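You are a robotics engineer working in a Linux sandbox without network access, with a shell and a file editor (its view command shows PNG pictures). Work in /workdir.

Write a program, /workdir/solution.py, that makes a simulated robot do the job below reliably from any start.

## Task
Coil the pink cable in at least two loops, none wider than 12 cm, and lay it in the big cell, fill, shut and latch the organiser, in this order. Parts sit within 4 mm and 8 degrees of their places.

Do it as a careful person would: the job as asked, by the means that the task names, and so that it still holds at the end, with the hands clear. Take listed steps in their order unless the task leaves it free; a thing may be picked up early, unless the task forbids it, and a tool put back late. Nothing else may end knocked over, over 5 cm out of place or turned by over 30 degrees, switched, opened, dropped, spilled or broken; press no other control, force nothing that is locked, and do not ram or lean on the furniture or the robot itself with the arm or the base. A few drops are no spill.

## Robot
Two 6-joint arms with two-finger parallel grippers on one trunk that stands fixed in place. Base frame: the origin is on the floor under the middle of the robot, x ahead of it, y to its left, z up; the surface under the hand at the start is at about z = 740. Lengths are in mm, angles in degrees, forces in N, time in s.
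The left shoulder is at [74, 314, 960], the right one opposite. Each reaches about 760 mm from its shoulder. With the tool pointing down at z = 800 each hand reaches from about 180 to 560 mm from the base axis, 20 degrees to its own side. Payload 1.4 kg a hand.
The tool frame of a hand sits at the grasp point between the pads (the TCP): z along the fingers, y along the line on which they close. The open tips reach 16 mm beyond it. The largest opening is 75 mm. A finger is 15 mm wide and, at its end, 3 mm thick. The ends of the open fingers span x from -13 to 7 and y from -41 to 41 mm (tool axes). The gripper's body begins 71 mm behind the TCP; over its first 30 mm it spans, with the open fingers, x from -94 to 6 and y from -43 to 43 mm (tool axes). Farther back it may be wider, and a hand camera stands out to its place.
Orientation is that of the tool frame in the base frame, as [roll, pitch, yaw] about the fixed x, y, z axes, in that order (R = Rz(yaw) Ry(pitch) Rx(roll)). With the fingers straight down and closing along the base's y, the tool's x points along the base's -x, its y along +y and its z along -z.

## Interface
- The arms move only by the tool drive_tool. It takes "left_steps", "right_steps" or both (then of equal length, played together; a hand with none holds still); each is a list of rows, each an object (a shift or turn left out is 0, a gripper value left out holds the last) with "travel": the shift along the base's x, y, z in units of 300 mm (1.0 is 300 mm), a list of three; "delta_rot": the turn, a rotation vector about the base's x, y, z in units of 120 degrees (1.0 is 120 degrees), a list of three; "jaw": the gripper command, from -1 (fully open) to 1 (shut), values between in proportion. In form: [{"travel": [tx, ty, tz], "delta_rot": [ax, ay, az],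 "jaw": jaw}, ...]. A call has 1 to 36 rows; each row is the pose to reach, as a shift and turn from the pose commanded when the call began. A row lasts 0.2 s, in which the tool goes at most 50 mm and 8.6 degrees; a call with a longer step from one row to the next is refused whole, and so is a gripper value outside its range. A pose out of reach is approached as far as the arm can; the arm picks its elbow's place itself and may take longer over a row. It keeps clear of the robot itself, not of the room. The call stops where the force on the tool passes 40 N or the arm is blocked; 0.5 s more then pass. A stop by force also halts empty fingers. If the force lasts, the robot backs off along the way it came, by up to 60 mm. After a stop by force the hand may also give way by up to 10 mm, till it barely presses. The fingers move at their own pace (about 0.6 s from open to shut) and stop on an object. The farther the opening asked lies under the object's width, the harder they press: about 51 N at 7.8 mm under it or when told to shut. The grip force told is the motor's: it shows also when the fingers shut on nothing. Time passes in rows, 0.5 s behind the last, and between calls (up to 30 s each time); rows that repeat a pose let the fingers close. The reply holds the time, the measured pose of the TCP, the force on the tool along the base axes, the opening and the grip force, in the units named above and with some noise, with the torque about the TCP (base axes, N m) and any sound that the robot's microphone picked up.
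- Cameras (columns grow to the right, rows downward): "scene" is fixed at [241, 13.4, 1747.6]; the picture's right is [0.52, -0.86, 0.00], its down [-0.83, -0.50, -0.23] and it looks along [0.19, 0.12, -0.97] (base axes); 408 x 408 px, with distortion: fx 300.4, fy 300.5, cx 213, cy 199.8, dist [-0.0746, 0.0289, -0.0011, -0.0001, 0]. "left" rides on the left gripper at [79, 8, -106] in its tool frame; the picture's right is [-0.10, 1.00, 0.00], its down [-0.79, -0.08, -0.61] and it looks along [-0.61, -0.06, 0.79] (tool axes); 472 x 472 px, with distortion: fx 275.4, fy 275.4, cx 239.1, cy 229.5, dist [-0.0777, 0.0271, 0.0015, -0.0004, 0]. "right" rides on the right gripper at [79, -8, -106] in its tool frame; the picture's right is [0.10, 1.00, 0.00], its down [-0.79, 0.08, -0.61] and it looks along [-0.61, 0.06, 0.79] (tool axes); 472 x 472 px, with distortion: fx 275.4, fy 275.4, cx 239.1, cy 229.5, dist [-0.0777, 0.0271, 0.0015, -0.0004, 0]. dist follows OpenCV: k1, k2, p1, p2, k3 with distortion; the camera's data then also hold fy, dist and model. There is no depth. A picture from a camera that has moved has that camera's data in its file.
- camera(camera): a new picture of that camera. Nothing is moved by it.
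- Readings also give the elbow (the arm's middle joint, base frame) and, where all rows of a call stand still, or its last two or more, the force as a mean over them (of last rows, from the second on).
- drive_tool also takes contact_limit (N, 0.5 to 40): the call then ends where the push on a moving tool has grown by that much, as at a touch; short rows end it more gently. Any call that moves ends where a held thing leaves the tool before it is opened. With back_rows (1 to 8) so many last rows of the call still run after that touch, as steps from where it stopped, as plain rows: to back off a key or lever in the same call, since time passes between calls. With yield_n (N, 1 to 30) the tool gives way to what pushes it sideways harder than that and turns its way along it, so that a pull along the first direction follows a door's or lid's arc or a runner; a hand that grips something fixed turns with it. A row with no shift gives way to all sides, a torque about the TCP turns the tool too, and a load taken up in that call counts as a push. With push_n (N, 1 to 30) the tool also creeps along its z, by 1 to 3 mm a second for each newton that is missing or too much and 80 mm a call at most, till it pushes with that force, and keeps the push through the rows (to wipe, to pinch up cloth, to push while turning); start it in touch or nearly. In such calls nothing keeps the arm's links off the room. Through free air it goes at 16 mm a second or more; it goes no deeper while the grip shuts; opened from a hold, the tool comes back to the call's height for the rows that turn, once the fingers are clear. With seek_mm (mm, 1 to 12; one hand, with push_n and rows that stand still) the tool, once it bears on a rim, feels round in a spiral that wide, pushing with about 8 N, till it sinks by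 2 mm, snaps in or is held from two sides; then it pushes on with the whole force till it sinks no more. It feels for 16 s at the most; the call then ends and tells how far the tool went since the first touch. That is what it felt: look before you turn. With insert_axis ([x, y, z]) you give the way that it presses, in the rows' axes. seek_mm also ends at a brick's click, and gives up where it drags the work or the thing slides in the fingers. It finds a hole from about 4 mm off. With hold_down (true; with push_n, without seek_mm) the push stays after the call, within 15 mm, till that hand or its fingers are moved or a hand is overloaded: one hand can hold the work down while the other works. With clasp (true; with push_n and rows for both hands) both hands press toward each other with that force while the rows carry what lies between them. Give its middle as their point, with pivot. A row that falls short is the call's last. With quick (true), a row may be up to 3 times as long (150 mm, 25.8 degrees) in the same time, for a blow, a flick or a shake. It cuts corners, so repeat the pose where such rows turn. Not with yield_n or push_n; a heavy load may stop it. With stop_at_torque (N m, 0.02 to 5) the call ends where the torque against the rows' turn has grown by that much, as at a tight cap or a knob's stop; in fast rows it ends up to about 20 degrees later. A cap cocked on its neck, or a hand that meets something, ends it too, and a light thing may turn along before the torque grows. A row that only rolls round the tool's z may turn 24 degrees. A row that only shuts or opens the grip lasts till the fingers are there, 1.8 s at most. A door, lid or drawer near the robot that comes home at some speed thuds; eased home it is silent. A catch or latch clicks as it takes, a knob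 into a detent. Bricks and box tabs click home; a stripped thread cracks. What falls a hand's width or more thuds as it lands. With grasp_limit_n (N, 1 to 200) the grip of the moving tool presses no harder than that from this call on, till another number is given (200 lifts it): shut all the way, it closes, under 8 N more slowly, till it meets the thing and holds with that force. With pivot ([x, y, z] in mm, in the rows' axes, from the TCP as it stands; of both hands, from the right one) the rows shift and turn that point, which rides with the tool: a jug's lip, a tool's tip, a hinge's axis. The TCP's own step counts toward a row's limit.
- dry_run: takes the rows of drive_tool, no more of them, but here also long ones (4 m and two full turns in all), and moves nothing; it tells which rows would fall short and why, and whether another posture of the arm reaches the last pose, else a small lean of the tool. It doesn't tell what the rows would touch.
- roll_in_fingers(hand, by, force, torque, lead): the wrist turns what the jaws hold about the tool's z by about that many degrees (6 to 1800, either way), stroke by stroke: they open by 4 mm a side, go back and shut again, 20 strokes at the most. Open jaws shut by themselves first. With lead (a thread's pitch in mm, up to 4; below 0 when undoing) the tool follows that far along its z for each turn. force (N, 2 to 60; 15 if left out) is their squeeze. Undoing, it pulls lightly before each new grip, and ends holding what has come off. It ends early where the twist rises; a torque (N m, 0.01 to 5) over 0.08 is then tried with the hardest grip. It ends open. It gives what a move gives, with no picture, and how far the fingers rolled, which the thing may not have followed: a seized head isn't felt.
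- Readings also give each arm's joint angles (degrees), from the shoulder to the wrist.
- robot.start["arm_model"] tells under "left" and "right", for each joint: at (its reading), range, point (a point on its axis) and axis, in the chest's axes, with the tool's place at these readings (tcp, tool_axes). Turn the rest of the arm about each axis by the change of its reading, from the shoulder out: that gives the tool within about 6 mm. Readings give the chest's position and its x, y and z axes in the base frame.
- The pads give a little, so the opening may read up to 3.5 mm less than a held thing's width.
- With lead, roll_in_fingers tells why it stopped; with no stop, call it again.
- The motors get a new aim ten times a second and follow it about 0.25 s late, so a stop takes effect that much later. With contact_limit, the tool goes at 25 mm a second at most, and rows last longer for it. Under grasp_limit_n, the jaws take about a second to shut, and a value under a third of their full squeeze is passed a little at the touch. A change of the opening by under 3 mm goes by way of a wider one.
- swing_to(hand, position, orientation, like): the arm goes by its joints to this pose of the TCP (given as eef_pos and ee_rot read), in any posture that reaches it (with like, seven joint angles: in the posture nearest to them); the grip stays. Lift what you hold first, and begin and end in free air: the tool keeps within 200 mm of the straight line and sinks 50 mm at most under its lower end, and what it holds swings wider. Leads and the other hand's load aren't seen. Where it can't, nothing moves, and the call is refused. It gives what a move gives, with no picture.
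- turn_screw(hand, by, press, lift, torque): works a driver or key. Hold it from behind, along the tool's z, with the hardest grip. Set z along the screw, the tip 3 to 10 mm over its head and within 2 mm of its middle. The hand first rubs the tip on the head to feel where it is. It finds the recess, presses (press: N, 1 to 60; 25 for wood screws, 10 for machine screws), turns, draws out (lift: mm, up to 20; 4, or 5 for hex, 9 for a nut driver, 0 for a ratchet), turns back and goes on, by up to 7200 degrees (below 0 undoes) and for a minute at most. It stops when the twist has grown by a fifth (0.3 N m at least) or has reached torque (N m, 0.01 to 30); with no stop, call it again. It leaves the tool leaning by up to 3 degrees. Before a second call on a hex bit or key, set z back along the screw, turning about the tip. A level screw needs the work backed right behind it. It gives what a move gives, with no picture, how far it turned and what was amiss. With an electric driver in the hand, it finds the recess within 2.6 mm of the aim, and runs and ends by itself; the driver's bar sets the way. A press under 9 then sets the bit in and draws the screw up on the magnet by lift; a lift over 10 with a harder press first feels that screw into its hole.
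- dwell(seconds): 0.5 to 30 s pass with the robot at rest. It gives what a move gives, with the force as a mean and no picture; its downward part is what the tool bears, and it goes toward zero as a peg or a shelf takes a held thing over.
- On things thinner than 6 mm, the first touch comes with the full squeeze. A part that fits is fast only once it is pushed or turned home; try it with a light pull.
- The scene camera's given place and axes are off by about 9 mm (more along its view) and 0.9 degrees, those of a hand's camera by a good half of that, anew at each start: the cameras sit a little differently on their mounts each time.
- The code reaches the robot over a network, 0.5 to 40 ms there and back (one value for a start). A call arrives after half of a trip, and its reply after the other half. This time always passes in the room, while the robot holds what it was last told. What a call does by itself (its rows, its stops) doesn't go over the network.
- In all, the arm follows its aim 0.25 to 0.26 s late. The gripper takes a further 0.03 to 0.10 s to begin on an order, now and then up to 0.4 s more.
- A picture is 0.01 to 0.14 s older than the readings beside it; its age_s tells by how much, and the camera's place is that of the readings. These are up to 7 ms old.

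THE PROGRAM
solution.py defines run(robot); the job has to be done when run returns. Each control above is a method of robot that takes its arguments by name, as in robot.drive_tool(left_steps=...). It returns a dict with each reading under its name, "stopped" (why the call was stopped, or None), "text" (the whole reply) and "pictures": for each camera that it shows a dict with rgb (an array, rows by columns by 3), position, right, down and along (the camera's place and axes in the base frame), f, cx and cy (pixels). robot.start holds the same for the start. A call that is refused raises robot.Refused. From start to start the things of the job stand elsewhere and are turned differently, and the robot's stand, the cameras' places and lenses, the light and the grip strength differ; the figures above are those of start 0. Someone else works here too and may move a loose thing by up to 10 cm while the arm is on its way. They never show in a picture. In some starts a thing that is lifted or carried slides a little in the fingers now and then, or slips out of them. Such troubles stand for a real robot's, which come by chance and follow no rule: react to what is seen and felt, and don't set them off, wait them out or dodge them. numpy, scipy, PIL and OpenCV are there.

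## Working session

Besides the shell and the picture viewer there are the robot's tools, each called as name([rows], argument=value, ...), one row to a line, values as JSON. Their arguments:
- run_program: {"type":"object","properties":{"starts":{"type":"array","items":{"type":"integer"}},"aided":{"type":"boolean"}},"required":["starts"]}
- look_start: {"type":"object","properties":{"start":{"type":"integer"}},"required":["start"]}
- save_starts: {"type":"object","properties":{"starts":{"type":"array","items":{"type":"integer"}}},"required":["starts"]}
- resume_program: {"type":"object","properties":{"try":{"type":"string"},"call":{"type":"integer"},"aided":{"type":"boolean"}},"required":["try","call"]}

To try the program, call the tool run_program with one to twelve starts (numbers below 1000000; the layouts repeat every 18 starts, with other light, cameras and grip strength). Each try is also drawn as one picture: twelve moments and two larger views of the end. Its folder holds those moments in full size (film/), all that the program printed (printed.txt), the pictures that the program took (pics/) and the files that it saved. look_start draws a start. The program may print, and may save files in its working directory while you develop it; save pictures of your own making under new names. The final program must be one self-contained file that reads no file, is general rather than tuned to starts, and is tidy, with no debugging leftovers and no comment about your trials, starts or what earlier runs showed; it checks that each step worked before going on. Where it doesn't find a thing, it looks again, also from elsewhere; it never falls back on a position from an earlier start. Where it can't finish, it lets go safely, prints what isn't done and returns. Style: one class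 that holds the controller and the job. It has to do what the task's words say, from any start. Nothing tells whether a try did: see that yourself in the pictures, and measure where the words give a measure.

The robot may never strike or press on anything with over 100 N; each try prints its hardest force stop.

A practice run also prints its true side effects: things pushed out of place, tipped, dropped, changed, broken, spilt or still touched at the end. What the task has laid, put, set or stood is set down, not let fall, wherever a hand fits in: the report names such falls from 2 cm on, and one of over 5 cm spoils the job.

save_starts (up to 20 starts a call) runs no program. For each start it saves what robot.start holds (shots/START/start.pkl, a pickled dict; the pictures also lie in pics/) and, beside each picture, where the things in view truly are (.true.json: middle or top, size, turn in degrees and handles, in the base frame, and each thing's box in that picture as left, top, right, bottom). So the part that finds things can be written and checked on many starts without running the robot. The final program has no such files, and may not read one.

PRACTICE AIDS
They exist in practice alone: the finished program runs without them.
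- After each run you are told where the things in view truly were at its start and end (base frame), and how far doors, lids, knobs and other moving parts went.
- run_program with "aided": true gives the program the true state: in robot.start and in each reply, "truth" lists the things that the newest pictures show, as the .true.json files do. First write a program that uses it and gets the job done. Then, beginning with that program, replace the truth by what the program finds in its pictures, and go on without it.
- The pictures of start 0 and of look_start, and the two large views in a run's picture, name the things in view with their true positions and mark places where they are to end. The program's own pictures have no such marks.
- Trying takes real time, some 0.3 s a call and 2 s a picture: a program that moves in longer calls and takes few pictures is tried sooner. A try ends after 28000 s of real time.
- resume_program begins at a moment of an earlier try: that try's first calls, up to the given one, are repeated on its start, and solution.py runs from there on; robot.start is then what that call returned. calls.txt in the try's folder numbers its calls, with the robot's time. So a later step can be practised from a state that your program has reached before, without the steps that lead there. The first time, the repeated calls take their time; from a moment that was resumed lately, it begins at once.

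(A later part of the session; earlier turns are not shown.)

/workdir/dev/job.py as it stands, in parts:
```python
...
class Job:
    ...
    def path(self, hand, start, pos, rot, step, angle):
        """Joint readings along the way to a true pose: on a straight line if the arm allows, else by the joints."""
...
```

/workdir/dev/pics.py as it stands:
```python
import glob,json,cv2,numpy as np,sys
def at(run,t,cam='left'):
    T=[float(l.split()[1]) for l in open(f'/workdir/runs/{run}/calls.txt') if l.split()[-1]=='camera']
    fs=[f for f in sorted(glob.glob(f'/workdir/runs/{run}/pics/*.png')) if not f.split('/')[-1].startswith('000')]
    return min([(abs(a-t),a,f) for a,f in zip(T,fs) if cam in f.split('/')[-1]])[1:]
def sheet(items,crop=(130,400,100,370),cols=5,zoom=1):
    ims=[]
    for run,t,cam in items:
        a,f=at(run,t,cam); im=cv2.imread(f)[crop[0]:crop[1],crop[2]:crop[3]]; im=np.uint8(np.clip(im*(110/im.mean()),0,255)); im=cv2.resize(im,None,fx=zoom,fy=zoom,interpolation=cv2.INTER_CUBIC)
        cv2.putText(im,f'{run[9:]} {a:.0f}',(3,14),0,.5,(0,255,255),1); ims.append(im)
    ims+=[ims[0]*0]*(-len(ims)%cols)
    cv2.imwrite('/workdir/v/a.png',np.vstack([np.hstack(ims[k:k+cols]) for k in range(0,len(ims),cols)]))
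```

run_program(starts=[3,29,13,45,38,23,51,53,0,1,7,8], aided=true)

```text
start 3: the program ran to its end; ended at 510 s after 366 calls; force stops 0; side effects: none; picture: runs/069_start3/film.png
truly, at the start (base frame, mm): pink cable middle [344.0, -246.0, 742.0]; big cell top [265.0, 21.0, 742.0], turned -114.0 degrees; guest cable organiser middle [277.0, 52.0, 753.0], turned -114.0 degrees; strapped white cable middle [335.0, 100.0, 752.0], turned -114.0 degrees; strapped white cable middle [334.0, 297.0, 750.0], turned -69.0 degrees; organiser lid middle [398.0, -2.0, 751.0], turned to 188.4 degrees (shut 0.0, open 200.0); wide pink plug middle [473.0, -145.0, 744.0], turned -63.0 degrees; small pink plug middle [500.0, -199.0, 743.0], turned -63.0 degrees; leaflet middle [677.0, 85.0, 873.0], turned -100.0 degrees
truly, at the end (base frame, mm): pink cable middle [325.0, 16.0, 752.0]; big cell top [332.0, 11.0, 742.0], turned -105.0 degrees; guest cable organiser middle [339.0, 43.0, 753.0], turned -105.0 degrees; strapped white cable middle [390.0, 99.0, 752.0], turned -105.0 degrees; strapped white cable middle [334.0, 297.0, 750.0], turned -69.0 degrees; wide pink plug middle [299.0, -28.0, 747.0], turned 165.0 degrees; small pink plug middle [352.0, -49.0, 748.0], turned -125.0 degrees; organiser lid middle [466.0, 8.0, 751.0], turned to 188.4 degrees (shut 0.0, open 200.0); left organiser latch middle [552.0, 43.0, 743.0], turned to 86.9 degrees (shut 0.0, open 110.0); leaflet middle [677.0, 85.0, 873.0], turned -100.0 degrees
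truly, parts that move: organiser lid turns from 0 (shut) to 200 (open) degrees: 188.4 at the start, 186.5 to 188.6 on the way, 188.4 at the end; right organiser latch turns from 0 (shut) to 110 (open) degrees: 88 at the start, 86.5 to 88.4 on the way, 86.5 at the end; left organiser latch turns from 0 (shut) to 110 (open) degrees: 88 at the start, 86.9 to 88.4 on the way, 86.9 at the end
EXC

start 29: the program ran to its end; ended at 723 s after 550 calls; force stops 0; side effects: none; picture: runs/069_start29/film.png
truly, at the start (base frame, mm): pink cable middle [318.0, -271.0, 742.0]; big cell top [419.0, -26.0, 742.0], turned -69.0 degrees; guest cable organiser middle [405.0, 4.0, 753.0], turned -69.0 degrees; strapped white cable middle [413.0, 79.0, 752.0], turned -69.0 degrees; strapped white cable middle [382.0, 204.0, 750.0], turned -165.0 degrees; wide pink plug middle [417.0, -241.0, 744.0], turned -120.0 degrees; small pink plug middle [387.0, -293.0, 743.0], turned -120.0 degrees; organiser lid middle [529.0, 51.0, 751.0], turned to 188.4 degrees (shut 0.0, open 200.0); leaflet middle [721.0, -126.0, 873.0], turned -91.0 degrees
truly, at the end (base frame, mm): pink cable middle [395.0, -44.0, 747.0]; big cell top [409.0, -39.0, 742.0], turned -75.0 degrees; guest cable organiser middle [398.0, -7.0, 753.0], turned -75.0 degrees; strapped white cable middle [411.0, 66.0, 752.0], turned -74.0 degrees; strapped white cable middle [349.0, 51.0, 752.0], turned -74.0 degrees; right organiser latch middle [351.0, -78.0, 764.0], turned to 0.0 degrees (shut 0.0, open 110.0); wide pink plug middle [412.0, -86.0, 753.0], turned 165.0 degrees; left organiser latch middle [322.0, 30.0, 764.0], turned to 0.0 degrees (shut 0.0, open 110.0)
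truly, parts that move: organiser lid turns from 0 (shut) to 200 (open) degrees: 188.4 at the start, -0 to 188.5 on the way, -0 at the end; right organiser latch turns from 0 (shut) to 110 (open) degrees: 88 at the start, -0 to 93.8 on the way, 0 at the end; left organiser latch turns from 0 (shut) to 110 (open) degrees: 88 at the start, -0 to 88.7 on the way, 0 at the end

start 13: the program ran to its end; ended at 410 s after 327 calls; force stops 0; side effects: guest lead is still touched; picture: runs/069_start13/film.png
truly, at the start (base frame, mm): pink cable middle [277.0, -136.0, 742.0]; big cell top [363.0, 90.0, 742.0], turned -100.0 degrees; guest cable organiser middle [366.0, 123.0, 753.0], turned -100.0 degrees; strapped white cable middle [410.0, 183.0, 752.0], turned -100.0 degrees; strapped white cable middle [439.0, 411.0, 750.0], turned 117.0 degrees; small pink plug middle [364.0, -117.0, 743.0], turned -127.0 degrees; wide pink plug middle [401.0, -70.0, 744.0], turned -127.0 degrees; organiser lid middle [497.0, 101.0, 751.0], turned to 188.4 degrees (shut 0.0, open 200.0)
truly, at the end (base frame, mm): pink cable middle [433.0, 3.0, 759.0]; big cell top [361.0, 83.0, 742.0], turned -98.0 degrees; guest cable organiser middle [364.0, 116.0, 753.0], turned -98.0 degrees; strapped white cable middle [407.0, 178.0, 752.0], turned -98.0 degrees; strapped white cable middle [439.0, 411.0, 750.0], turned 117.0 degrees; small pink plug middle [373.0, -200.0, 778.0], turned -43.0 degrees; organiser lid middle [495.0, 97.0, 751.0], turned to 188.4 degrees (shut 0.0, open 200.0); wide pink plug middle [541.0, -97.0, 744.0], turned 177.0 degrees; leaflet middle [719.0, 193.0, 873.0], turned -75.0 degrees
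truly, parts that move: organiser lid turns from 0 (shut) to 200 (open) degrees: 188.4 at the start, 188.4 to 188.4 on the way, 188.4 at the end; right organiser latch turns from 0 (shut) to 110 (open) degrees: 88 at the start, 88 to 88.3 on the way, 88.3 at the end; left organiser latch turns from 0 (shut) to 110 (open) degrees: 88 at the start, 88 to 88.3 on the way, 88.3 at the end
EXC

start 45: the program ran to its end; ended at 623 s after 483 calls; force stops 0; side effects: none; picture: runs/069_start45/film.png
truly, at the start (base frame, mm): pink cable middle [312.0, -261.0, 742.0]; big cell top [240.0, 100.0, 742.0], turned -124.0 degrees; guest cable organiser middle [258.0, 129.0, 753.0], turned -124.0 degrees; strapped white cable middle [323.0, 166.0, 752.0], turned -124.0 degrees; strapped white cable middle [354.0, 325.0, 750.0], turned 33.0 degrees; right organiser latch middle [396.0, -33.0, 743.0], turned to 88.0 degrees (shut 0.0, open 110.0); organiser lid middle [367.0, 55.0, 751.0], turned to 188.4 degrees (shut 0.0, open 200.0); wide pink plug middle [452.0, -177.0, 744.0], turned -70.0 degrees; small pink plug middle [472.0, -233.0, 743.0], turned -70.0 degrees; leaflet middle [689.0, 101.0, 873.0], turned -90.0 degrees
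truly, at the end (base frame, mm): pink cable middle [578.0, 453.0, 751.0]; big cell top [581.0, 465.0, 742.0], turned -4.0 degrees; guest cable organiser middle [548.0, 465.0, 753.0], turned -4.0 degrees; strapped white cable middle [484.0, 503.0, 752.0], turned 24.0 degrees; strapped white cable middle [493.0, 299.0, 750.0], turned -150.0 degrees; organiser lid middle [558.0, 597.0, 751.0], turned to 188.4 degrees (shut 0.0, open 200.0); left organiser latch middle [508.0, 674.0, 743.0], turned to 88.5 degrees (shut 0.0, open 110.0); right organiser latch middle [619.0, 665.0, 746.0], turned to 63.5 degrees (shut 0.0, open 110.0); wide pink plug middle [627.0, 455.0, 750.0], turned -121.0 degrees
truly, parts that move: right organiser latch turns from 0 (shut) to 110 (open) degrees: 88 at the start, 63.3 to 88.6 on the way, 63.5 at the end; organiser lid turns from 0 (shut) to 200 (open) degrees: 188.4 at the start, 170.3 to 200 on the way, 188.4 at the end; left organiser latch turns from 0 (shut) to 110 (open) degrees: 88 at the start, 88 to 88.5 on the way, 88.5 at the end
EXC

start 38: the program ran to its end; ended at 602 s after 530 calls; force stops 0; side effects: guest lead is still touched; picture: runs/069_start38/film.png
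truly, at the start (base frame, mm): pink cable middle [352.0, -336.0, 742.0]; big cell top [382.0, 11.0, 742.0], turned -81.0 degrees; guest cable organiser middle [375.0, 43.0, 753.0], turned -81.0 degrees; strapped white cable middle [397.0, 115.0, 752.0], turned -81.0 degrees; strapped white cable middle [335.0, 274.0, 750.0], turned -89.0 degrees; organiser lid middle [505.0, 65.0, 751.0], turned to 188.4 degrees (shut 0.0, open 200.0); wide pink plug middle [490.0, -249.0, 744.0], turned -68.0 degrees; small pink plug middle [512.0, -305.0, 743.0], turned -68.0 degrees; leaflet middle [709.0, -5.0, 873.0], turned -105.0 degrees
truly, at the end (base frame, mm): pink cable middle [381.0, -76.0, 770.0]; big cell top [382.0, 10.0, 742.0], turned -80.0 degrees; guest cable organiser middle [375.0, 42.0, 753.0], turned -80.0 degrees; strapped white cable middle [396.0, 114.0, 752.0], turned -80.0 degrees; strapped white cable middle [335.0, 274.0, 750.0], turned -89.0 degrees; small pink plug middle [325.0, -83.0, 750.0], turned -163.0 degrees; organiser lid middle [505.0, 64.0, 751.0], turned to 188.4 degrees (shut 0.0, open 200.0); wide pink plug middle [465.0, -338.0, 744.0], turned -129.0 degrees; leaflet middle [711.0, -5.0, 873.0], turned -104.0 degrees
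truly, parts that move: organiser lid turns from 0 (shut) to 200 (open) degrees: 188.4 at the start, 188.4 to 188.4 on the way, 188.4 at the end; left organiser latch turns from 0 (shut) to 110 (open) degrees: 88 at the start, 88 to 88.4 on the way, 88.4 at the end; right organiser latch turns from 0 (shut) to 110 (open) degrees: 88 at the start, 88 to 88.7 on the way, 88.7 at the end
EXC

start 23: the program ran to its end; ended at 316 s after 245 calls; force stops 0; side effects: none; picture: runs/069_start23/film.png
truly, at the start (base frame, mm): pink cable middle [343.0, -236.0, 742.0]; big cell top [258.0, -6.0, 742.0], turned -67.0 degrees; guest cable organiser middle [243.0, 24.0, 753.0], turned -67.0 degrees; strapped white cable middle [248.0, 99.0, 752.0], turned -67.0 degrees; strapped white cable middle [244.0, 220.0, 750.0], turned -149.0 degrees; organiser lid middle [365.0, 75.0, 751.0], turned to 188.4 degrees (shut 0.0, open 200.0); small pink plug middle [509.0, -220.0, 743.0], turned -103.0 degrees; wide pink plug middle [523.0, -162.0, 744.0], turned -103.0 degrees
truly, at the end (base frame, mm): pink cable middle [354.0, -376.0, 743.0]; big cell top [326.0, -2.0, 742.0], turned -67.0 degrees; guest cable organiser middle [311.0, 28.0, 753.0], turned -67.0 degrees; strapped white cable middle [316.0, 102.0, 752.0], turned -68.0 degrees; strapped white cable middle [244.0, 220.0, 750.0], turned -149.0 degrees; organiser lid middle [433.0, 79.0, 751.0], turned to 188.4 degrees (shut 0.0, open 200.0); small pink plug middle [494.0, -230.0, 743.0], turned -104.0 degrees; leaflet middle [679.0, 81.0, 873.0], turned -93.0 degrees
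truly, parts that move: organiser lid turns from 0 (shut) to 200 (open) degrees: 188.4 at the start, 187.1 to 188.4 on the way, 188.4 at the end; left organiser latch turns from 0 (shut) to 110 (open) degrees: 88 at the start, 88 to 88 on the way, 88 at the end; right organiser latch turns from 0 (shut) to 110 (open) degrees: 88 at the start, 88 to 88 on the way, 88 at the end
EXC

start 51: the program ran to its end; ended at 685 s after 521 calls; force stops 0; side effects: none; picture: runs/069_start51/film.png
truly, at the start (base frame, mm): pink cable middle [292.0, -224.0, 742.0]; big cell top [261.0, 31.0, 742.0], turned -111.0 degrees; guest cable organiser middle [271.0, 63.0, 753.0], turned -111.0 degrees; strapped white cable middle [326.0, 114.0, 752.0], turned -111.0 degrees; strapped white cable middle [340.0, 268.0, 750.0], turned -114.0 degrees; organiser lid middle [394.0, 16.0, 751.0], turned to 188.4 degrees (shut 0.0, open 200.0); leaflet middle [650.0, 174.0, 873.0], turned -87.0 degrees; wide pink plug middle [454.0, -205.0, 744.0], turned -94.0 degrees; small pink plug middle [450.0, -265.0, 743.0], turned -94.0 degrees
truly, at the end (base frame, mm): pink cable middle [290.0, 10.0, 748.0]; big cell top [296.0, 8.0, 742.0], turned -111.0 degrees; guest cable organiser middle [306.0, 40.0, 753.0], turned -111.0 degrees; strapped white cable middle [361.0, 92.0, 752.0], turned -110.0 degrees; strapped white cable middle [301.0, 115.0, 752.0], turned -111.0 degrees; left organiser latch middle [266.0, 116.0, 764.0], turned to 0.0 degrees (shut 0.0, open 110.0); small pink plug middle [315.0, -62.0, 748.0], turned -126.0 degrees; organiser lid middle [308.0, 40.0, 773.0], turned to -0.0 degrees (shut 0.0, open 200.0)
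truly, parts that move: organiser lid turns from 0 (shut) to 200 (open) degrees: 188.4 at the start, -0 to 189.3 on the way, -0 at the end; left organiser latch turns from 0 (shut) to 110 (open) degrees: 88 at the start, -0 to 88.6 on the way, 0 at the end; right organiser latch turns from 0 (shut) to 110 (open) degrees: 88 at the start, -0 to 88.7 on the way, 0 at the end

start 53: the program ran to its end; ended at 449 s after 335 calls; force stops 0; side effects: none; picture: runs/069_start53/film.png
truly, at the start (base frame, mm): pink cable middle [342.0, -210.0, 742.0]; big cell top [306.0, 34.0, 742.0], turned -86.0 degrees; guest cable organiser middle [302.0, 67.0, 753.0], turned -86.0 degrees; strapped white cable middle [331.0, 136.0, 752.0], turned -86.0 degrees; strapped white cable middle [389.0, 298.0, 750.0], turned 56.0 degrees; organiser lid middle [434.0, 76.0, 751.0], turned to 188.4 degrees (shut 0.0, open 200.0); small pink plug middle [478.0, -299.0, 743.0], turned -113.0 degrees; leaflet middle [694.0, -37.0, 873.0], turned -86.0 degrees
truly, at the end (base frame, mm): pink cable middle [311.0, 15.0, 747.0]; big cell top [318.0, 11.0, 742.0], turned -84.0 degrees; guest cable organiser middle [313.0, 44.0, 753.0], turned -84.0 degrees; strapped white cable middle [338.0, 113.0, 752.0], turned -84.0 degrees; strapped white cable middle [275.0, 106.0, 752.0], turned -84.0 degrees; left organiser latch middle [244.0, 93.0, 764.0], turned to 0.0 degrees (shut 0.0, open 110.0); organiser lid middle [315.0, 44.0, 773.0], turned to -0.0 degrees (shut 0.0, open 200.0)
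truly, parts that move: organiser lid turns from 0 (shut) to 200 (open) degrees: 188.4 at the start, -0 to 188.5 on the way, -0 at the end; left organiser latch turns from 0 (shut) to 110 (open) degrees: 88 at the start, -0 to 88.4 on the way, 0 at the end; right organiser latch turns from 0 (shut) to 110 (open) degrees: 88 at the start, -0 to 88.4 on the way, 0 at the end

start 0: the program ran to its end; ended at 364 s after 319 calls; force stops 0; side effects: guest lead is still touched; picture: runs/069_start0/film.png
truly, at the start (base frame, mm): pink cable middle [443.0, -170.0, 742.0]; big cell top [400.0, 96.0, 742.0], turned -81.0 degrees; guest cable organiser middle [393.0, 128.0, 753.0], turned -81.0 degrees; strapped white cable middle [416.0, 199.0, 752.0], turned -81.0 degrees; strapped white cable middle [454.0, 375.0, 750.0], turned -124.0 degrees; organiser lid middle [524.0, 148.0, 751.0], turned to 188.4 degrees (shut 0.0, open 200.0); wide pink plug middle [600.0, -125.0, 744.0], turned -85.0 degrees
truly, at the end (base frame, mm): pink cable middle [476.0, 5.0, 756.0]; big cell top [400.0, 96.0, 742.0], turned -81.0 degrees; guest cable organiser middle [393.0, 128.0, 753.0], turned -81.0 degrees; strapped white cable middle [416.0, 199.0, 752.0], turned -81.0 degrees; strapped white cable middle [454.0, 375.0, 750.0], turned -124.0 degrees; organiser lid middle [524.0, 148.0, 751.0], turned to 188.4 degrees (shut 0.0, open 200.0); wide pink plug middle [537.0, -93.0, 745.0], turned -161.0 degrees; small pink plug middle [610.0, -167.0, 743.0], turned -141.0 degrees; right organiser latch middle [605.0, 104.0, 743.0], turned to 88.4 degrees (shut 0.0, open 110.0); leaflet middle [792.0, 131.0, 873.0], turned -85.0 degrees
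truly, parts that move: organiser lid turns from 0 (shut) to 200 (open) degrees: 188.4 at the start, 188.4 to 188.4 on the way, 188.4 at the end; right organiser latch turns from 0 (shut) to 110 (open) degrees: 88 at the start, 88 to 88.4 on the way, 88.4 at the end; left organiser latch turns from 0 (shut) to 110 (open) degrees: 88 at the start, 88 to 88.1 on the way, 88.1 at the end
EXC

start 1: the program ran to its end; ended at 512 s after 380 calls; force stops 0; side effects: none; picture: runs/069_start1/film.png
truly, at the start (base frame, mm): pink cable middle [320.0, -256.0, 742.0]; big cell top [299.0, 6.0, 742.0], turned -104.0 degrees; guest cable organiser middle [305.0, 39.0, 753.0], turned -104.0 degrees; strapped white cable middle [353.0, 96.0, 752.0], turned -104.0 degrees; strapped white cable middle [335.0, 234.0, 750.0], turned -178.0 degrees; organiser lid middle [433.0, 7.0, 751.0], turned to 188.4 degrees (shut 0.0, open 200.0); wide pink plug middle [483.0, -261.0, 744.0], turned -102.0 degrees; small pink plug middle [470.0, -319.0, 743.0], turned -102.0 degrees; leaflet middle [631.0, -44.0, 873.0], turned -94.0 degrees
truly, at the end (base frame, mm): pink cable middle [312.0, -22.0, 748.0]; big cell top [318.0, -23.0, 742.0], turned -102.0 degrees; guest cable organiser middle [323.0, 10.0, 753.0], turned -102.0 degrees; strapped white cable middle [369.0, 69.0, 752.0], turned -102.0 degrees; strapped white cable middle [306.0, 82.0, 752.0], turned -100.0 degrees; left organiser latch middle [272.0, 78.0, 764.0], turned to 0.0 degrees (shut 0.0, open 110.0); small pink plug middle [334.0, -85.0, 747.0], turned -123.0 degrees; wide pink plug middle [354.0, -77.0, 748.0], turned -159.0 degrees
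truly, parts that move: organiser lid turns from 0 (shut) to 200 (open) degrees: 188.4 at the start, -0 to 188.4 on the way, -0 at the end; right organiser latch turns from 0 (shut) to 110 (open) degrees: 88 at the start, -0 to 88.4 on the way, 0 at the end; left organiser latch turns from 0 (shut) to 110 (open) degrees: 88 at the start, -0 to 88.4 on the way, 0 at the end

start 7: the program ran to its end; ended at 746 s after 578 calls; force stops 0; side effects: none; picture: runs/069_start7/film.png
truly, at the start (base frame, mm): pink cable middle [304.0, -326.0, 742.0]; big cell top [289.0, 10.0, 742.0], turned -118.0 degrees; guest cable organiser middle [303.0, 40.0, 753.0], turned -118.0 degrees; strapped white cable middle [364.0, 83.0, 752.0], turned -118.0 degrees; strapped white cable middle [271.0, 245.0, 750.0], turned -178.0 degrees; organiser lid middle [420.0, -22.0, 751.0], turned to 188.4 degrees (shut 0.0, open 200.0); right organiser latch middle [458.0, -106.0, 743.0], turned to 88.0 degrees (shut 0.0, open 110.0); wide pink plug middle [431.0, -223.0, 744.0], turned -62.0 degrees; small pink plug middle [459.0, -276.0, 743.0], turned -62.0 degrees; left organiser latch middle [511.0, -7.0, 743.0], turned to 88.0 degrees (shut 0.0, open 110.0); leaflet middle [670.0, 129.0, 873.0], turned -79.0 degrees
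truly, at the end (base frame, mm): pink cable middle [297.0, -11.0, 748.0]; big cell top [296.0, -5.0, 742.0], turned -122.0 degrees; guest cable organiser middle [312.0, 24.0, 753.0], turned -122.0 degrees; strapped white cable middle [375.0, 65.0, 752.0], turned -121.0 degrees; strapped white cable middle [321.0, 99.0, 752.0], turned -123.0 degrees; left organiser latch middle [287.0, 105.0, 764.0], turned to 0.0 degrees (shut 0.0, open 110.0); wide pink plug middle [308.0, -65.0, 751.0], turned -167.0 degrees; small pink plug middle [276.0, -56.0, 748.0], turned -136.0 degrees
truly, parts that move: organiser lid turns from 0 (shut) to 200 (open) degrees: 188.4 at the start, -0 to 190.1 on the way, -0 at the end; right organiser latch turns from 0 (shut) to 110 (open) degrees: 88 at the start, 0 to 88.6 on the way, 0 at the end; left organiser latch turns from 0 (shut) to 110 (open) degrees: 88 at the start, 0 to 88.5 on the way, 0 at the end

start 8: the program ran to its end; ended at 432 s after 329 calls; force stops 0; side effects: none; picture: runs/069_start8/film.png
truly, at the start (base frame, mm): pink cable middle [297.0, -239.0, 742.0]; big cell top [295.0, -10.0, 742.0], turned -89.0 degrees; guest cable organiser middle [293.0, 24.0, 753.0], turned -89.0 degrees; strapped white cable middle [325.0, 91.0, 752.0], turned -89.0 degrees; strapped white cable middle [456.0, 313.0, 750.0], turned -127.0 degrees; wide pink plug middle [427.0, -209.0, 744.0], turned -94.0 degrees; small pink plug middle [423.0, -269.0, 743.0], turned -94.0 degrees; organiser lid middle [425.0, 25.0, 751.0], turned to 188.4 degrees (shut 0.0, open 200.0); leaflet middle [688.0, 48.0, 873.0], turned -91.0 degrees
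truly, at the end (base frame, mm): pink cable middle [312.0, -31.0, 750.0]; big cell top [306.0, -24.0, 742.0], turned -90.0 degrees; guest cable organiser middle [304.0, 9.0, 753.0], turned -90.0 degrees; strapped white cable middle [338.0, 76.0, 752.0], turned -90.0 degrees; strapped white cable middle [456.0, 313.0, 750.0], turned -127.0 degrees; wide pink plug middle [395.0, -70.0, 763.0], turned -93.0 degrees; small pink plug middle [273.0, -67.0, 749.0], turned -71.0 degrees; organiser lid middle [436.0, 8.0, 751.0], turned to 188.4 degrees (shut 0.0, open 200.0); leaflet middle [688.0, 48.0, 873.0], turned -91.0 degrees
truly, parts that move: organiser lid turns from 0 (shut) to 200 (open) degrees: 188.4 at the start, 187.8 to 190.2 on the way, 188.4 at the end; left organiser latch turns from 0 (shut) to 110 (open) degrees: 88 at the start, 88 to 88.4 on the way, 88.4 at the end; right organiser latch turns from 0 (shut) to 110 (open) degrees: 88 at the start, 88 to 88.4 on the way, 88.4 at the end
EXC
```

```bash
cd /workdir; cat > dev/s.sh <<'E'
cd /workdir; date; for d in runs/$1_*; do echo "${d#runs/} tuck $(grep -c ' tuck' $d/log.txt) redo $(grep -c REDO $d/log.txt) str $(grep -c straighten $d/log.txt) short $(grep -c 'short:' $d/log.txt) turned $(grep -o 'turned [0-9]*' $d/log.txt | cut -c8- | tr '\n' ' ') $(grep -e COILED $d/log.txt | cut -d' ' -f1) $(grep -v '^$' $d/log.txt | tail -1 | sed 's/.*Failed://' | cut -c1-100)"; done
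python - $1 <<'Q' 2>/dev/null
import cv2,numpy as np,glob,sys
ims=[]
for d in sorted(glob.glob(f'runs/{sys.argv[1]}_start*')):
    im=[cv2.imread(f'{d}/{n}.png') for n in ('cellB','cellA','cell')]; im=np.vstack([np.zeros((280,280,3),np.uint8) if i is None else cv2.resize(np.uint8(np.clip(i*(105/i.mean()),0,255)),(280,280),interpolation=cv2.INTER_AREA) for i in im])
    if not im.any(): continue
    cv2.putText(im,d[14:],(4,18),0,.6,(0,255,255),2); cv2.circle(im,(140,700),99,(0,255,0),1); ims.append(im)
ims+=[ims[0]*0]*(-len(ims)%6)
cv2.imwrite('v/a.png',np.vstack([np.hstack(ims[k:k+6]) for k in range(0,len(ims),6)]))
Q
E
sh dev/s.sh 069
```

```text
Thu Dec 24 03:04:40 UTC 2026
069_start0 tuck 0 redo 0 str 3 short 4 turned    the end of the pink cable could not be gripped
069_start1 tuck 0 redo 0 str 0 short 0 turned 243 254  386.4 512.1 DONE
069_start13 tuck 0 redo 1 str 6 short 0 turned 266    the pink cable could not be laid in a loop
069_start23 tuck 0 redo 0 str 1 short 1 turned    the pink cable slipped from the left hand
069_start29 tuck 3 redo 1 str 2 short 1 turned 378 162 243 261  559.2 723.2 DONE
069_start3 tuck 7 redo 0 str 0 short 0 turned 257 235    the pink cable does not lie coiled in the big cell
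069_start38 tuck 0 redo 1 str 6 short 2 turned 249    the pink cable could not be laid in a loop
069_start45 tuck 3 redo 0 str 0 short 0 turned 250 246  457.4  the white cable does not sit in its cell
069_start51 tuck 0 redo 0 str 1 short 0 turned 243 239  447.8 685.3 DONE
069_start53 tuck 0 redo 0 str 0 short 0 turned 260 234  332.4 449.1 DONE
069_start7 tuck 6 redo 0 str 0 short 3 turned 226 235  634.2 746.4 DONE
069_start8 tuck 7 redo 0 str 0 short 0 turned 260 240    the pink cable does not lie coiled in the big cell
```

View /workdir/v/a.png

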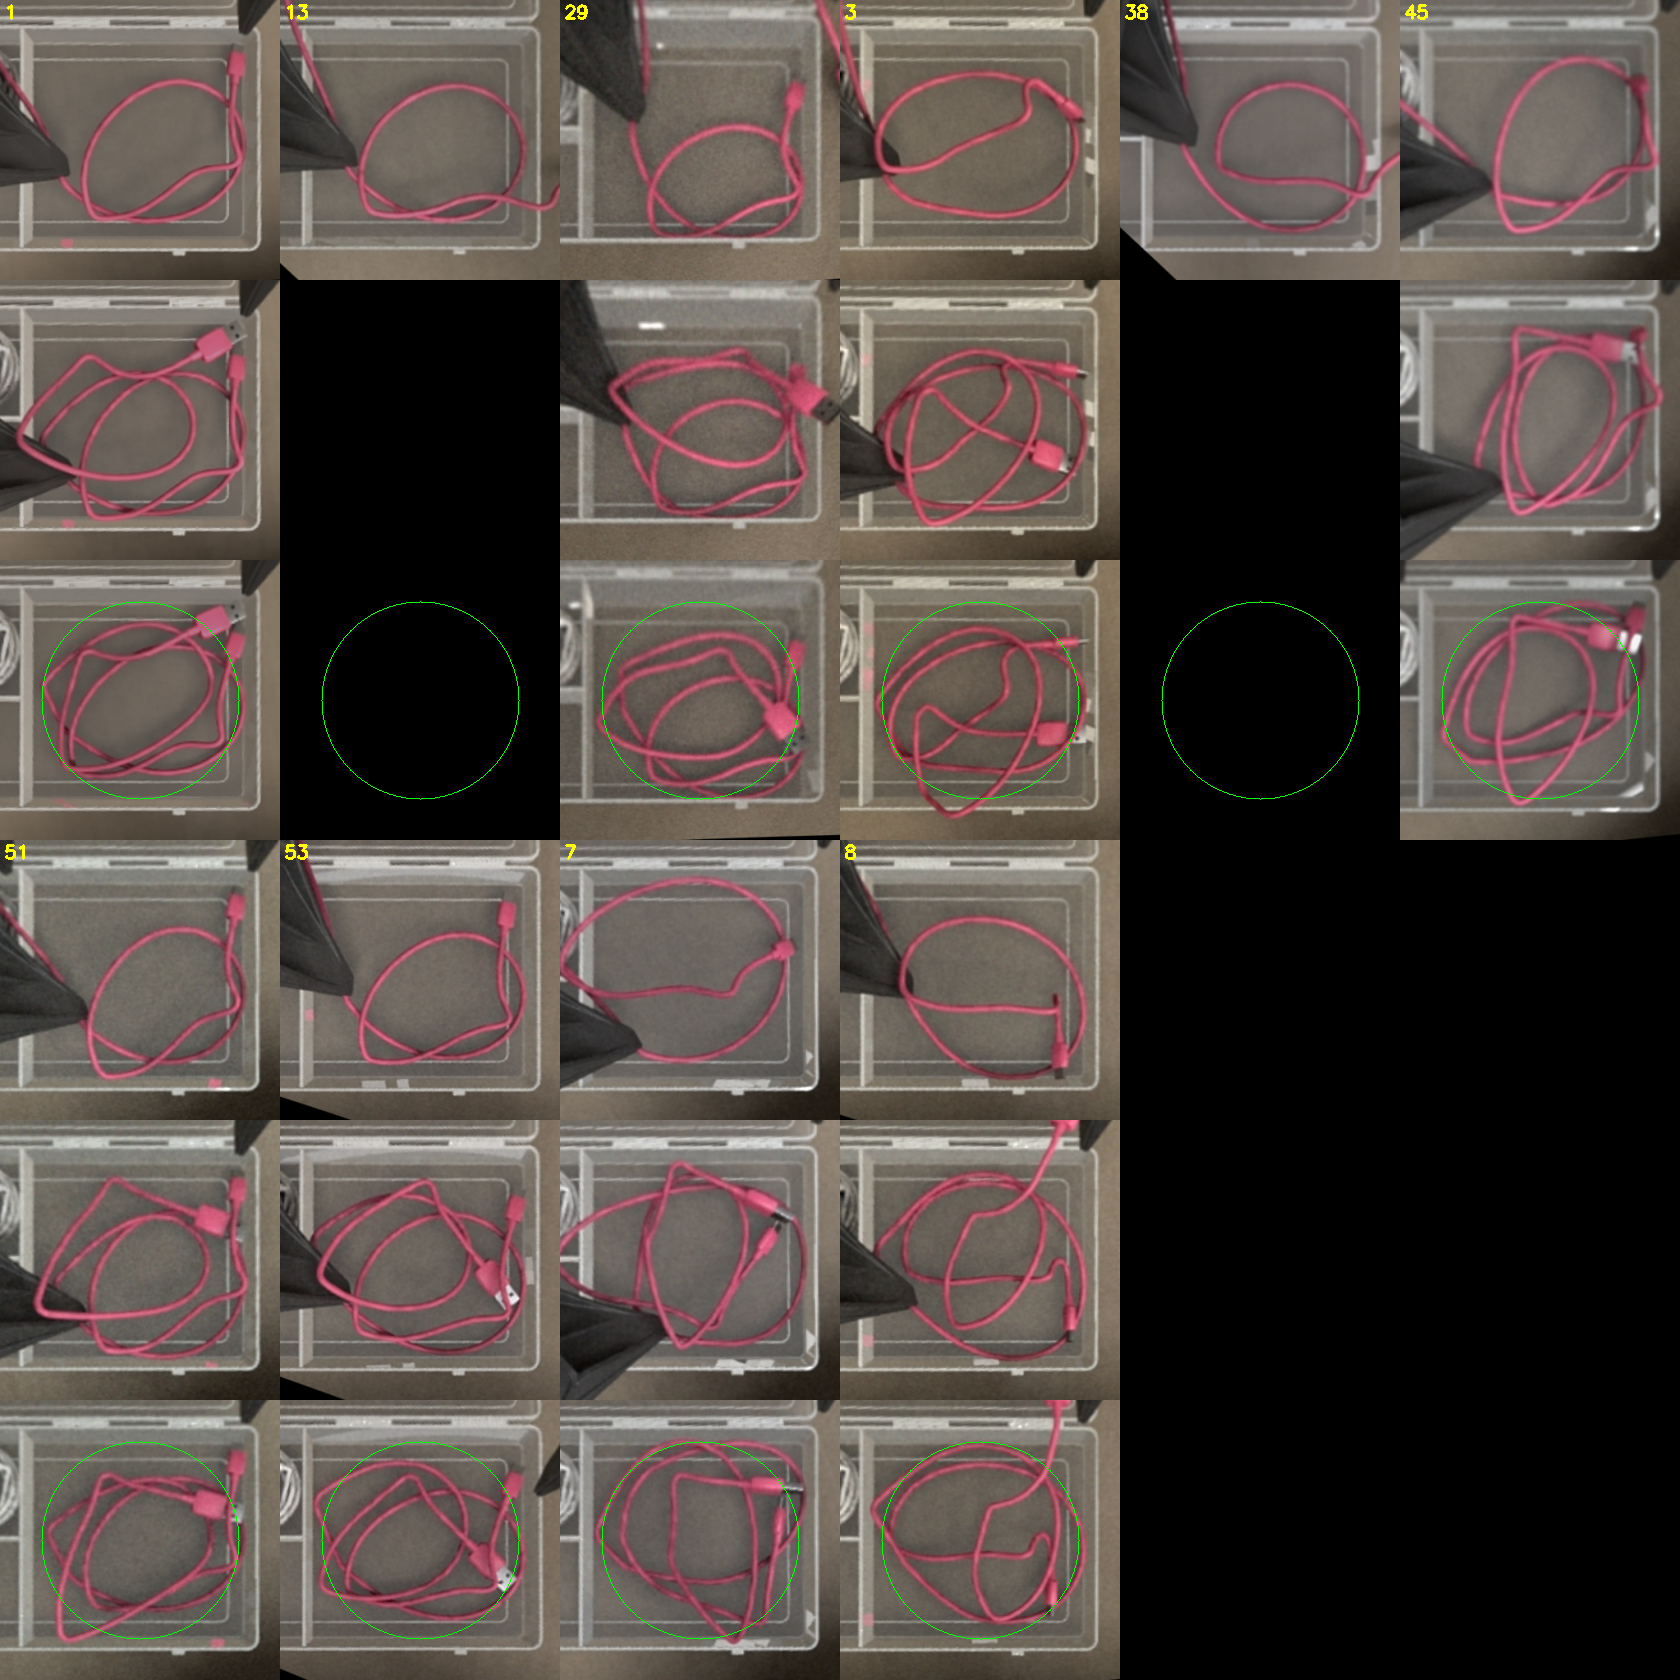

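```bash
cd /workdir && for n in 13 38 3 7 8 1 45; do echo == $n; grep -e stroke -e hook -e laid -e 'anchor ' -e taut -e ' tail' -e 'turn round' -e short -e 'sweep \[(' runs/069_start$n/log.txt | sed 's/, /,/g; s/  */ /g; s/array//g' | cut -c1-100 | awk '$1>150' | head -9; done; python dev/hooks.py 069; python -c "
import cv2; i=cv2.imread('/workdir/v/a.png'); cv2.imwrite('/workdir/v/a.png', cv2.resize(i[:,:191*6],None,fx=.8,fy=.8,interpolation=cv2.INTER_AREA))"
```

```text
== 13
198.4 tail 32 [ 8. -325.] -148 yaw -120 -24 30 1.1 bend -131
204.5 taut 461 455
223.6 tail 124 [ -37. -285.] -35 yaw -35 0 30 1.1 bend 12
228.4 taut 453 456
234.6 turn round 324 237 185 17 27 108
260.7 tail 80 [ 71. -192.] 94 yaw -86 0 30 1.1 bend 48
260.7 stroke 1 turned 266 can 525
265.8 hook [ -7. -28.] [ 81. -40.] [-28. 8.] 0
285.7 laid None 225
== 38
196.5 tail 40 [ 20. -327.] -96 yaw -96 0 30 1.4 bend -85
201.0 taut 454 455
220.6 tail 124 [ -43. -296.] -59 yaw -59 0 30 1.5 bend 68
224.8 taut 448 449
231.0 turn round 319 198 178 17 27 101
256.1 tail 80 [ 91. -208.] 42 yaw -103 0 30 0.8 bend 62
256.1 stroke 1 turned 249 can 516
261.1 hook [-16. -25.] [ 74. -22.] [-20. -4.] 0
280.0 laid None 355
== 3
259.4 tail 40 [ 11. -335.] -101 yaw -101 0 30 1.1 bend -88
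264.8 taut 463 455
284.1 tail 124 [ -36. -307.] -48 yaw -48 0 30 1.5 bend 63
288.4 taut 463 458
294.5 turn round 334 235 178 17 27 101
317.3 tail 80 [ 77. -200.] 64 yaw -95 0 30 0.4 bend 51
317.3 stroke 1 turned 257 can 527
322.4 hook [ -4. -29.] [80. 8.] [-24. 12.] 0
330.5 no anchor 8 41 18
== 7
388.8 tail 40 [ 25. -313.] -86 yaw -86 0 30 1.5 bend -87
393.4 taut 463 455
412.5 tail 124 [ -47. -290.] -63 yaw -63 0 30 1.2 bend 59
415.1 taut 444 458
421.1 turn round 315 275 150 6 27 73
442.9 tail 80 [ 90. -280.] 47 yaw -126 -24 30 1.0 bend -7
442.9 stroke 1 turned 226 can 522
448.7 hook [ 5. -29.] [107. -37.] [-40. 20.] 8
448.7 sweep [(155,40,-16),(148,48,-16)] (-51,-8,-24) (148,48,-16)
== 8
203.3 tail 40 [ 15. -343.] -79 yaw -79 0 30 1.7 bend -97
207.5 taut 466 463
227.4 tail 124 [ -43. -309.] -49 yaw -49 0 30 1.5 bend 58
231.7 taut 463 461
237.9 turn round 334 211 175 16 27 98
261.5 tail 80 [ 64. -169.] 88 yaw -92 0 30 1.3 bend 61
261.5 stroke 1 turned 260 can 521
266.2 hook [-11. -27.] [75. -3.] [-24. 0.] 0
284.7 laid None 154
== 1
192.7 tail 40 [ 24. -318.] -88 yaw -88 0 30 1.8 bend -84
197.8 taut 465 455
218.1 tail 124 [ -40. -302.] -61 yaw -61 0 30 1.4 bend 75
221.5 taut 456 460
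227.7 turn round 327 223 179 18 27 102
250.9 tail 80 [ 100. -212.] 50 yaw -109 -12 30 1.3 bend 67
250.9 stroke 1 turned 243 can 525
256.0 hook [ -5. -29.] [75. 4.] [-20. 8.] 0
274.2 laid None 131
== 45
210.1 tail 40 [ 37. -317.] -86 yaw -86 0 30 1.7 bend -87
215.5 taut 470 455
235.3 tail 124 [ -44. -303.] -59 yaw -59 0 30 1.2 bend 69
239.1 taut 455 465
245.4 turn round 326 286 150 6 27 73
267.1 tail 80 [ 111. -237.] 64 yaw -102 -24 30 1.4 bend 72
267.1 stroke 1 turned 250 can 533
272.1 hook [ 5. -29.] [60. 39.] [-4. 4.] 1
291.4 laid None 166
```

View /workdir/v/a.png

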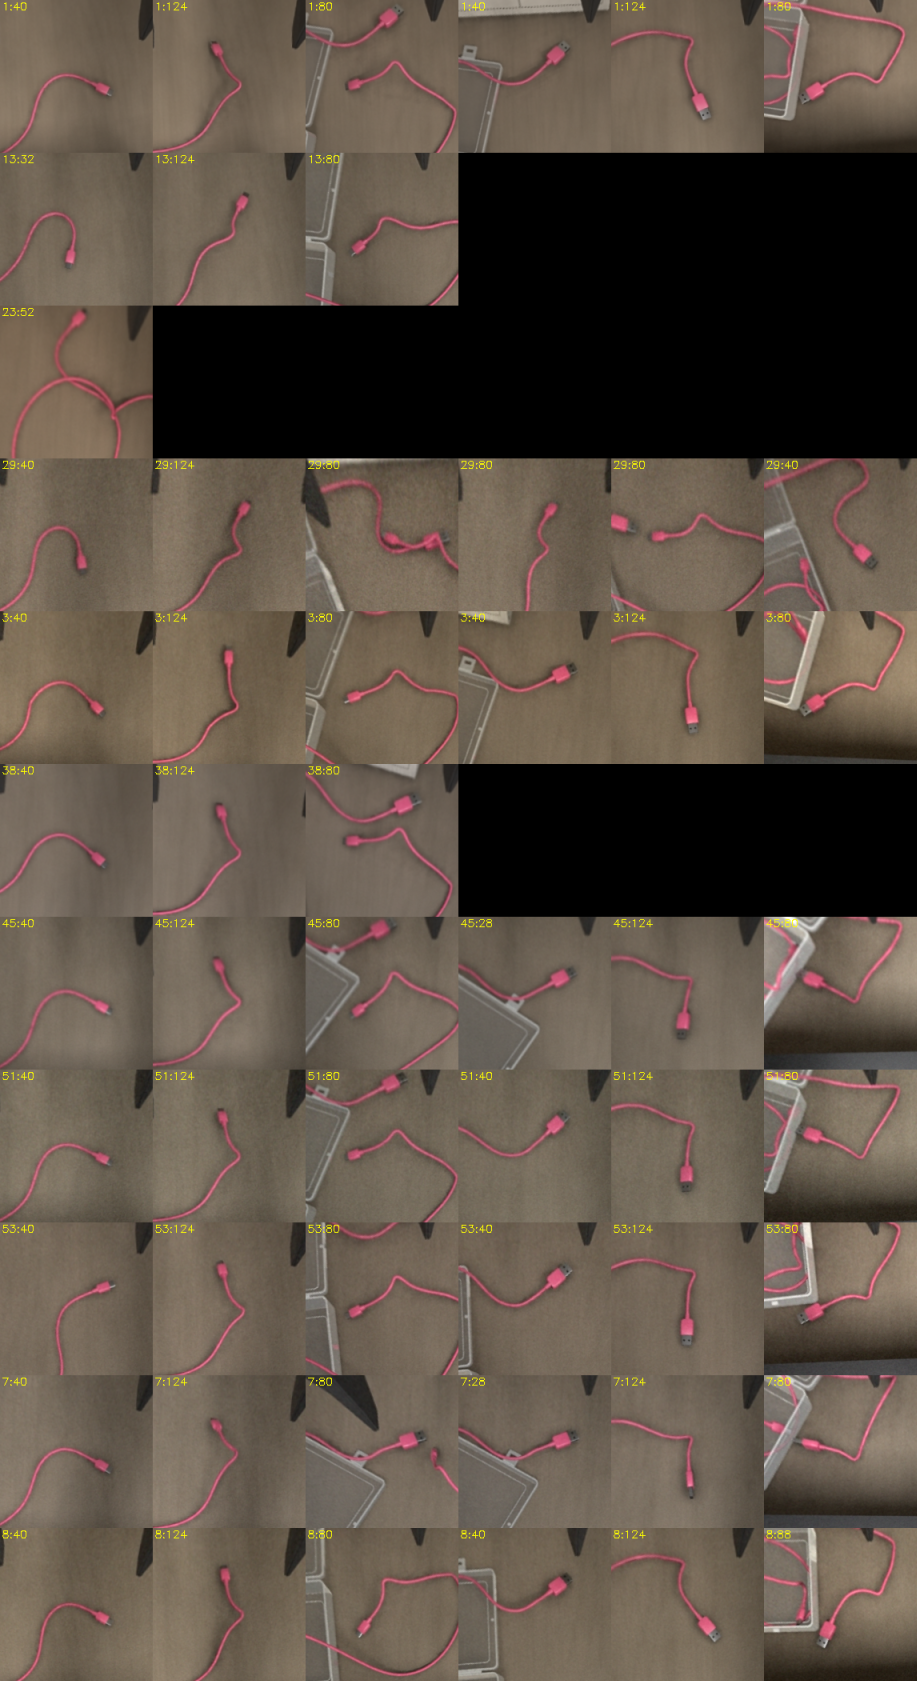

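```bash
cd /workdir && python - <<'Q'
import sys; sys.path.insert(0,'/workdir/dev')
from pics import *
items=[]
for run in ['069_start%d'%n for n in (1,45,51,53,13,38,3,7,8)]+['068_start%d'%n for n in (14,16,18,6,53,38)]:
    t=[float(l.split()[0]) for l in open(f'runs/{run}/log.txt') if 'holds right' in l][0]; items.append((run,t,'right'))
sheet(items,crop=(110,472,60,420),cols=5,zoom=0.9)
Q
```

```text
(no output)
```

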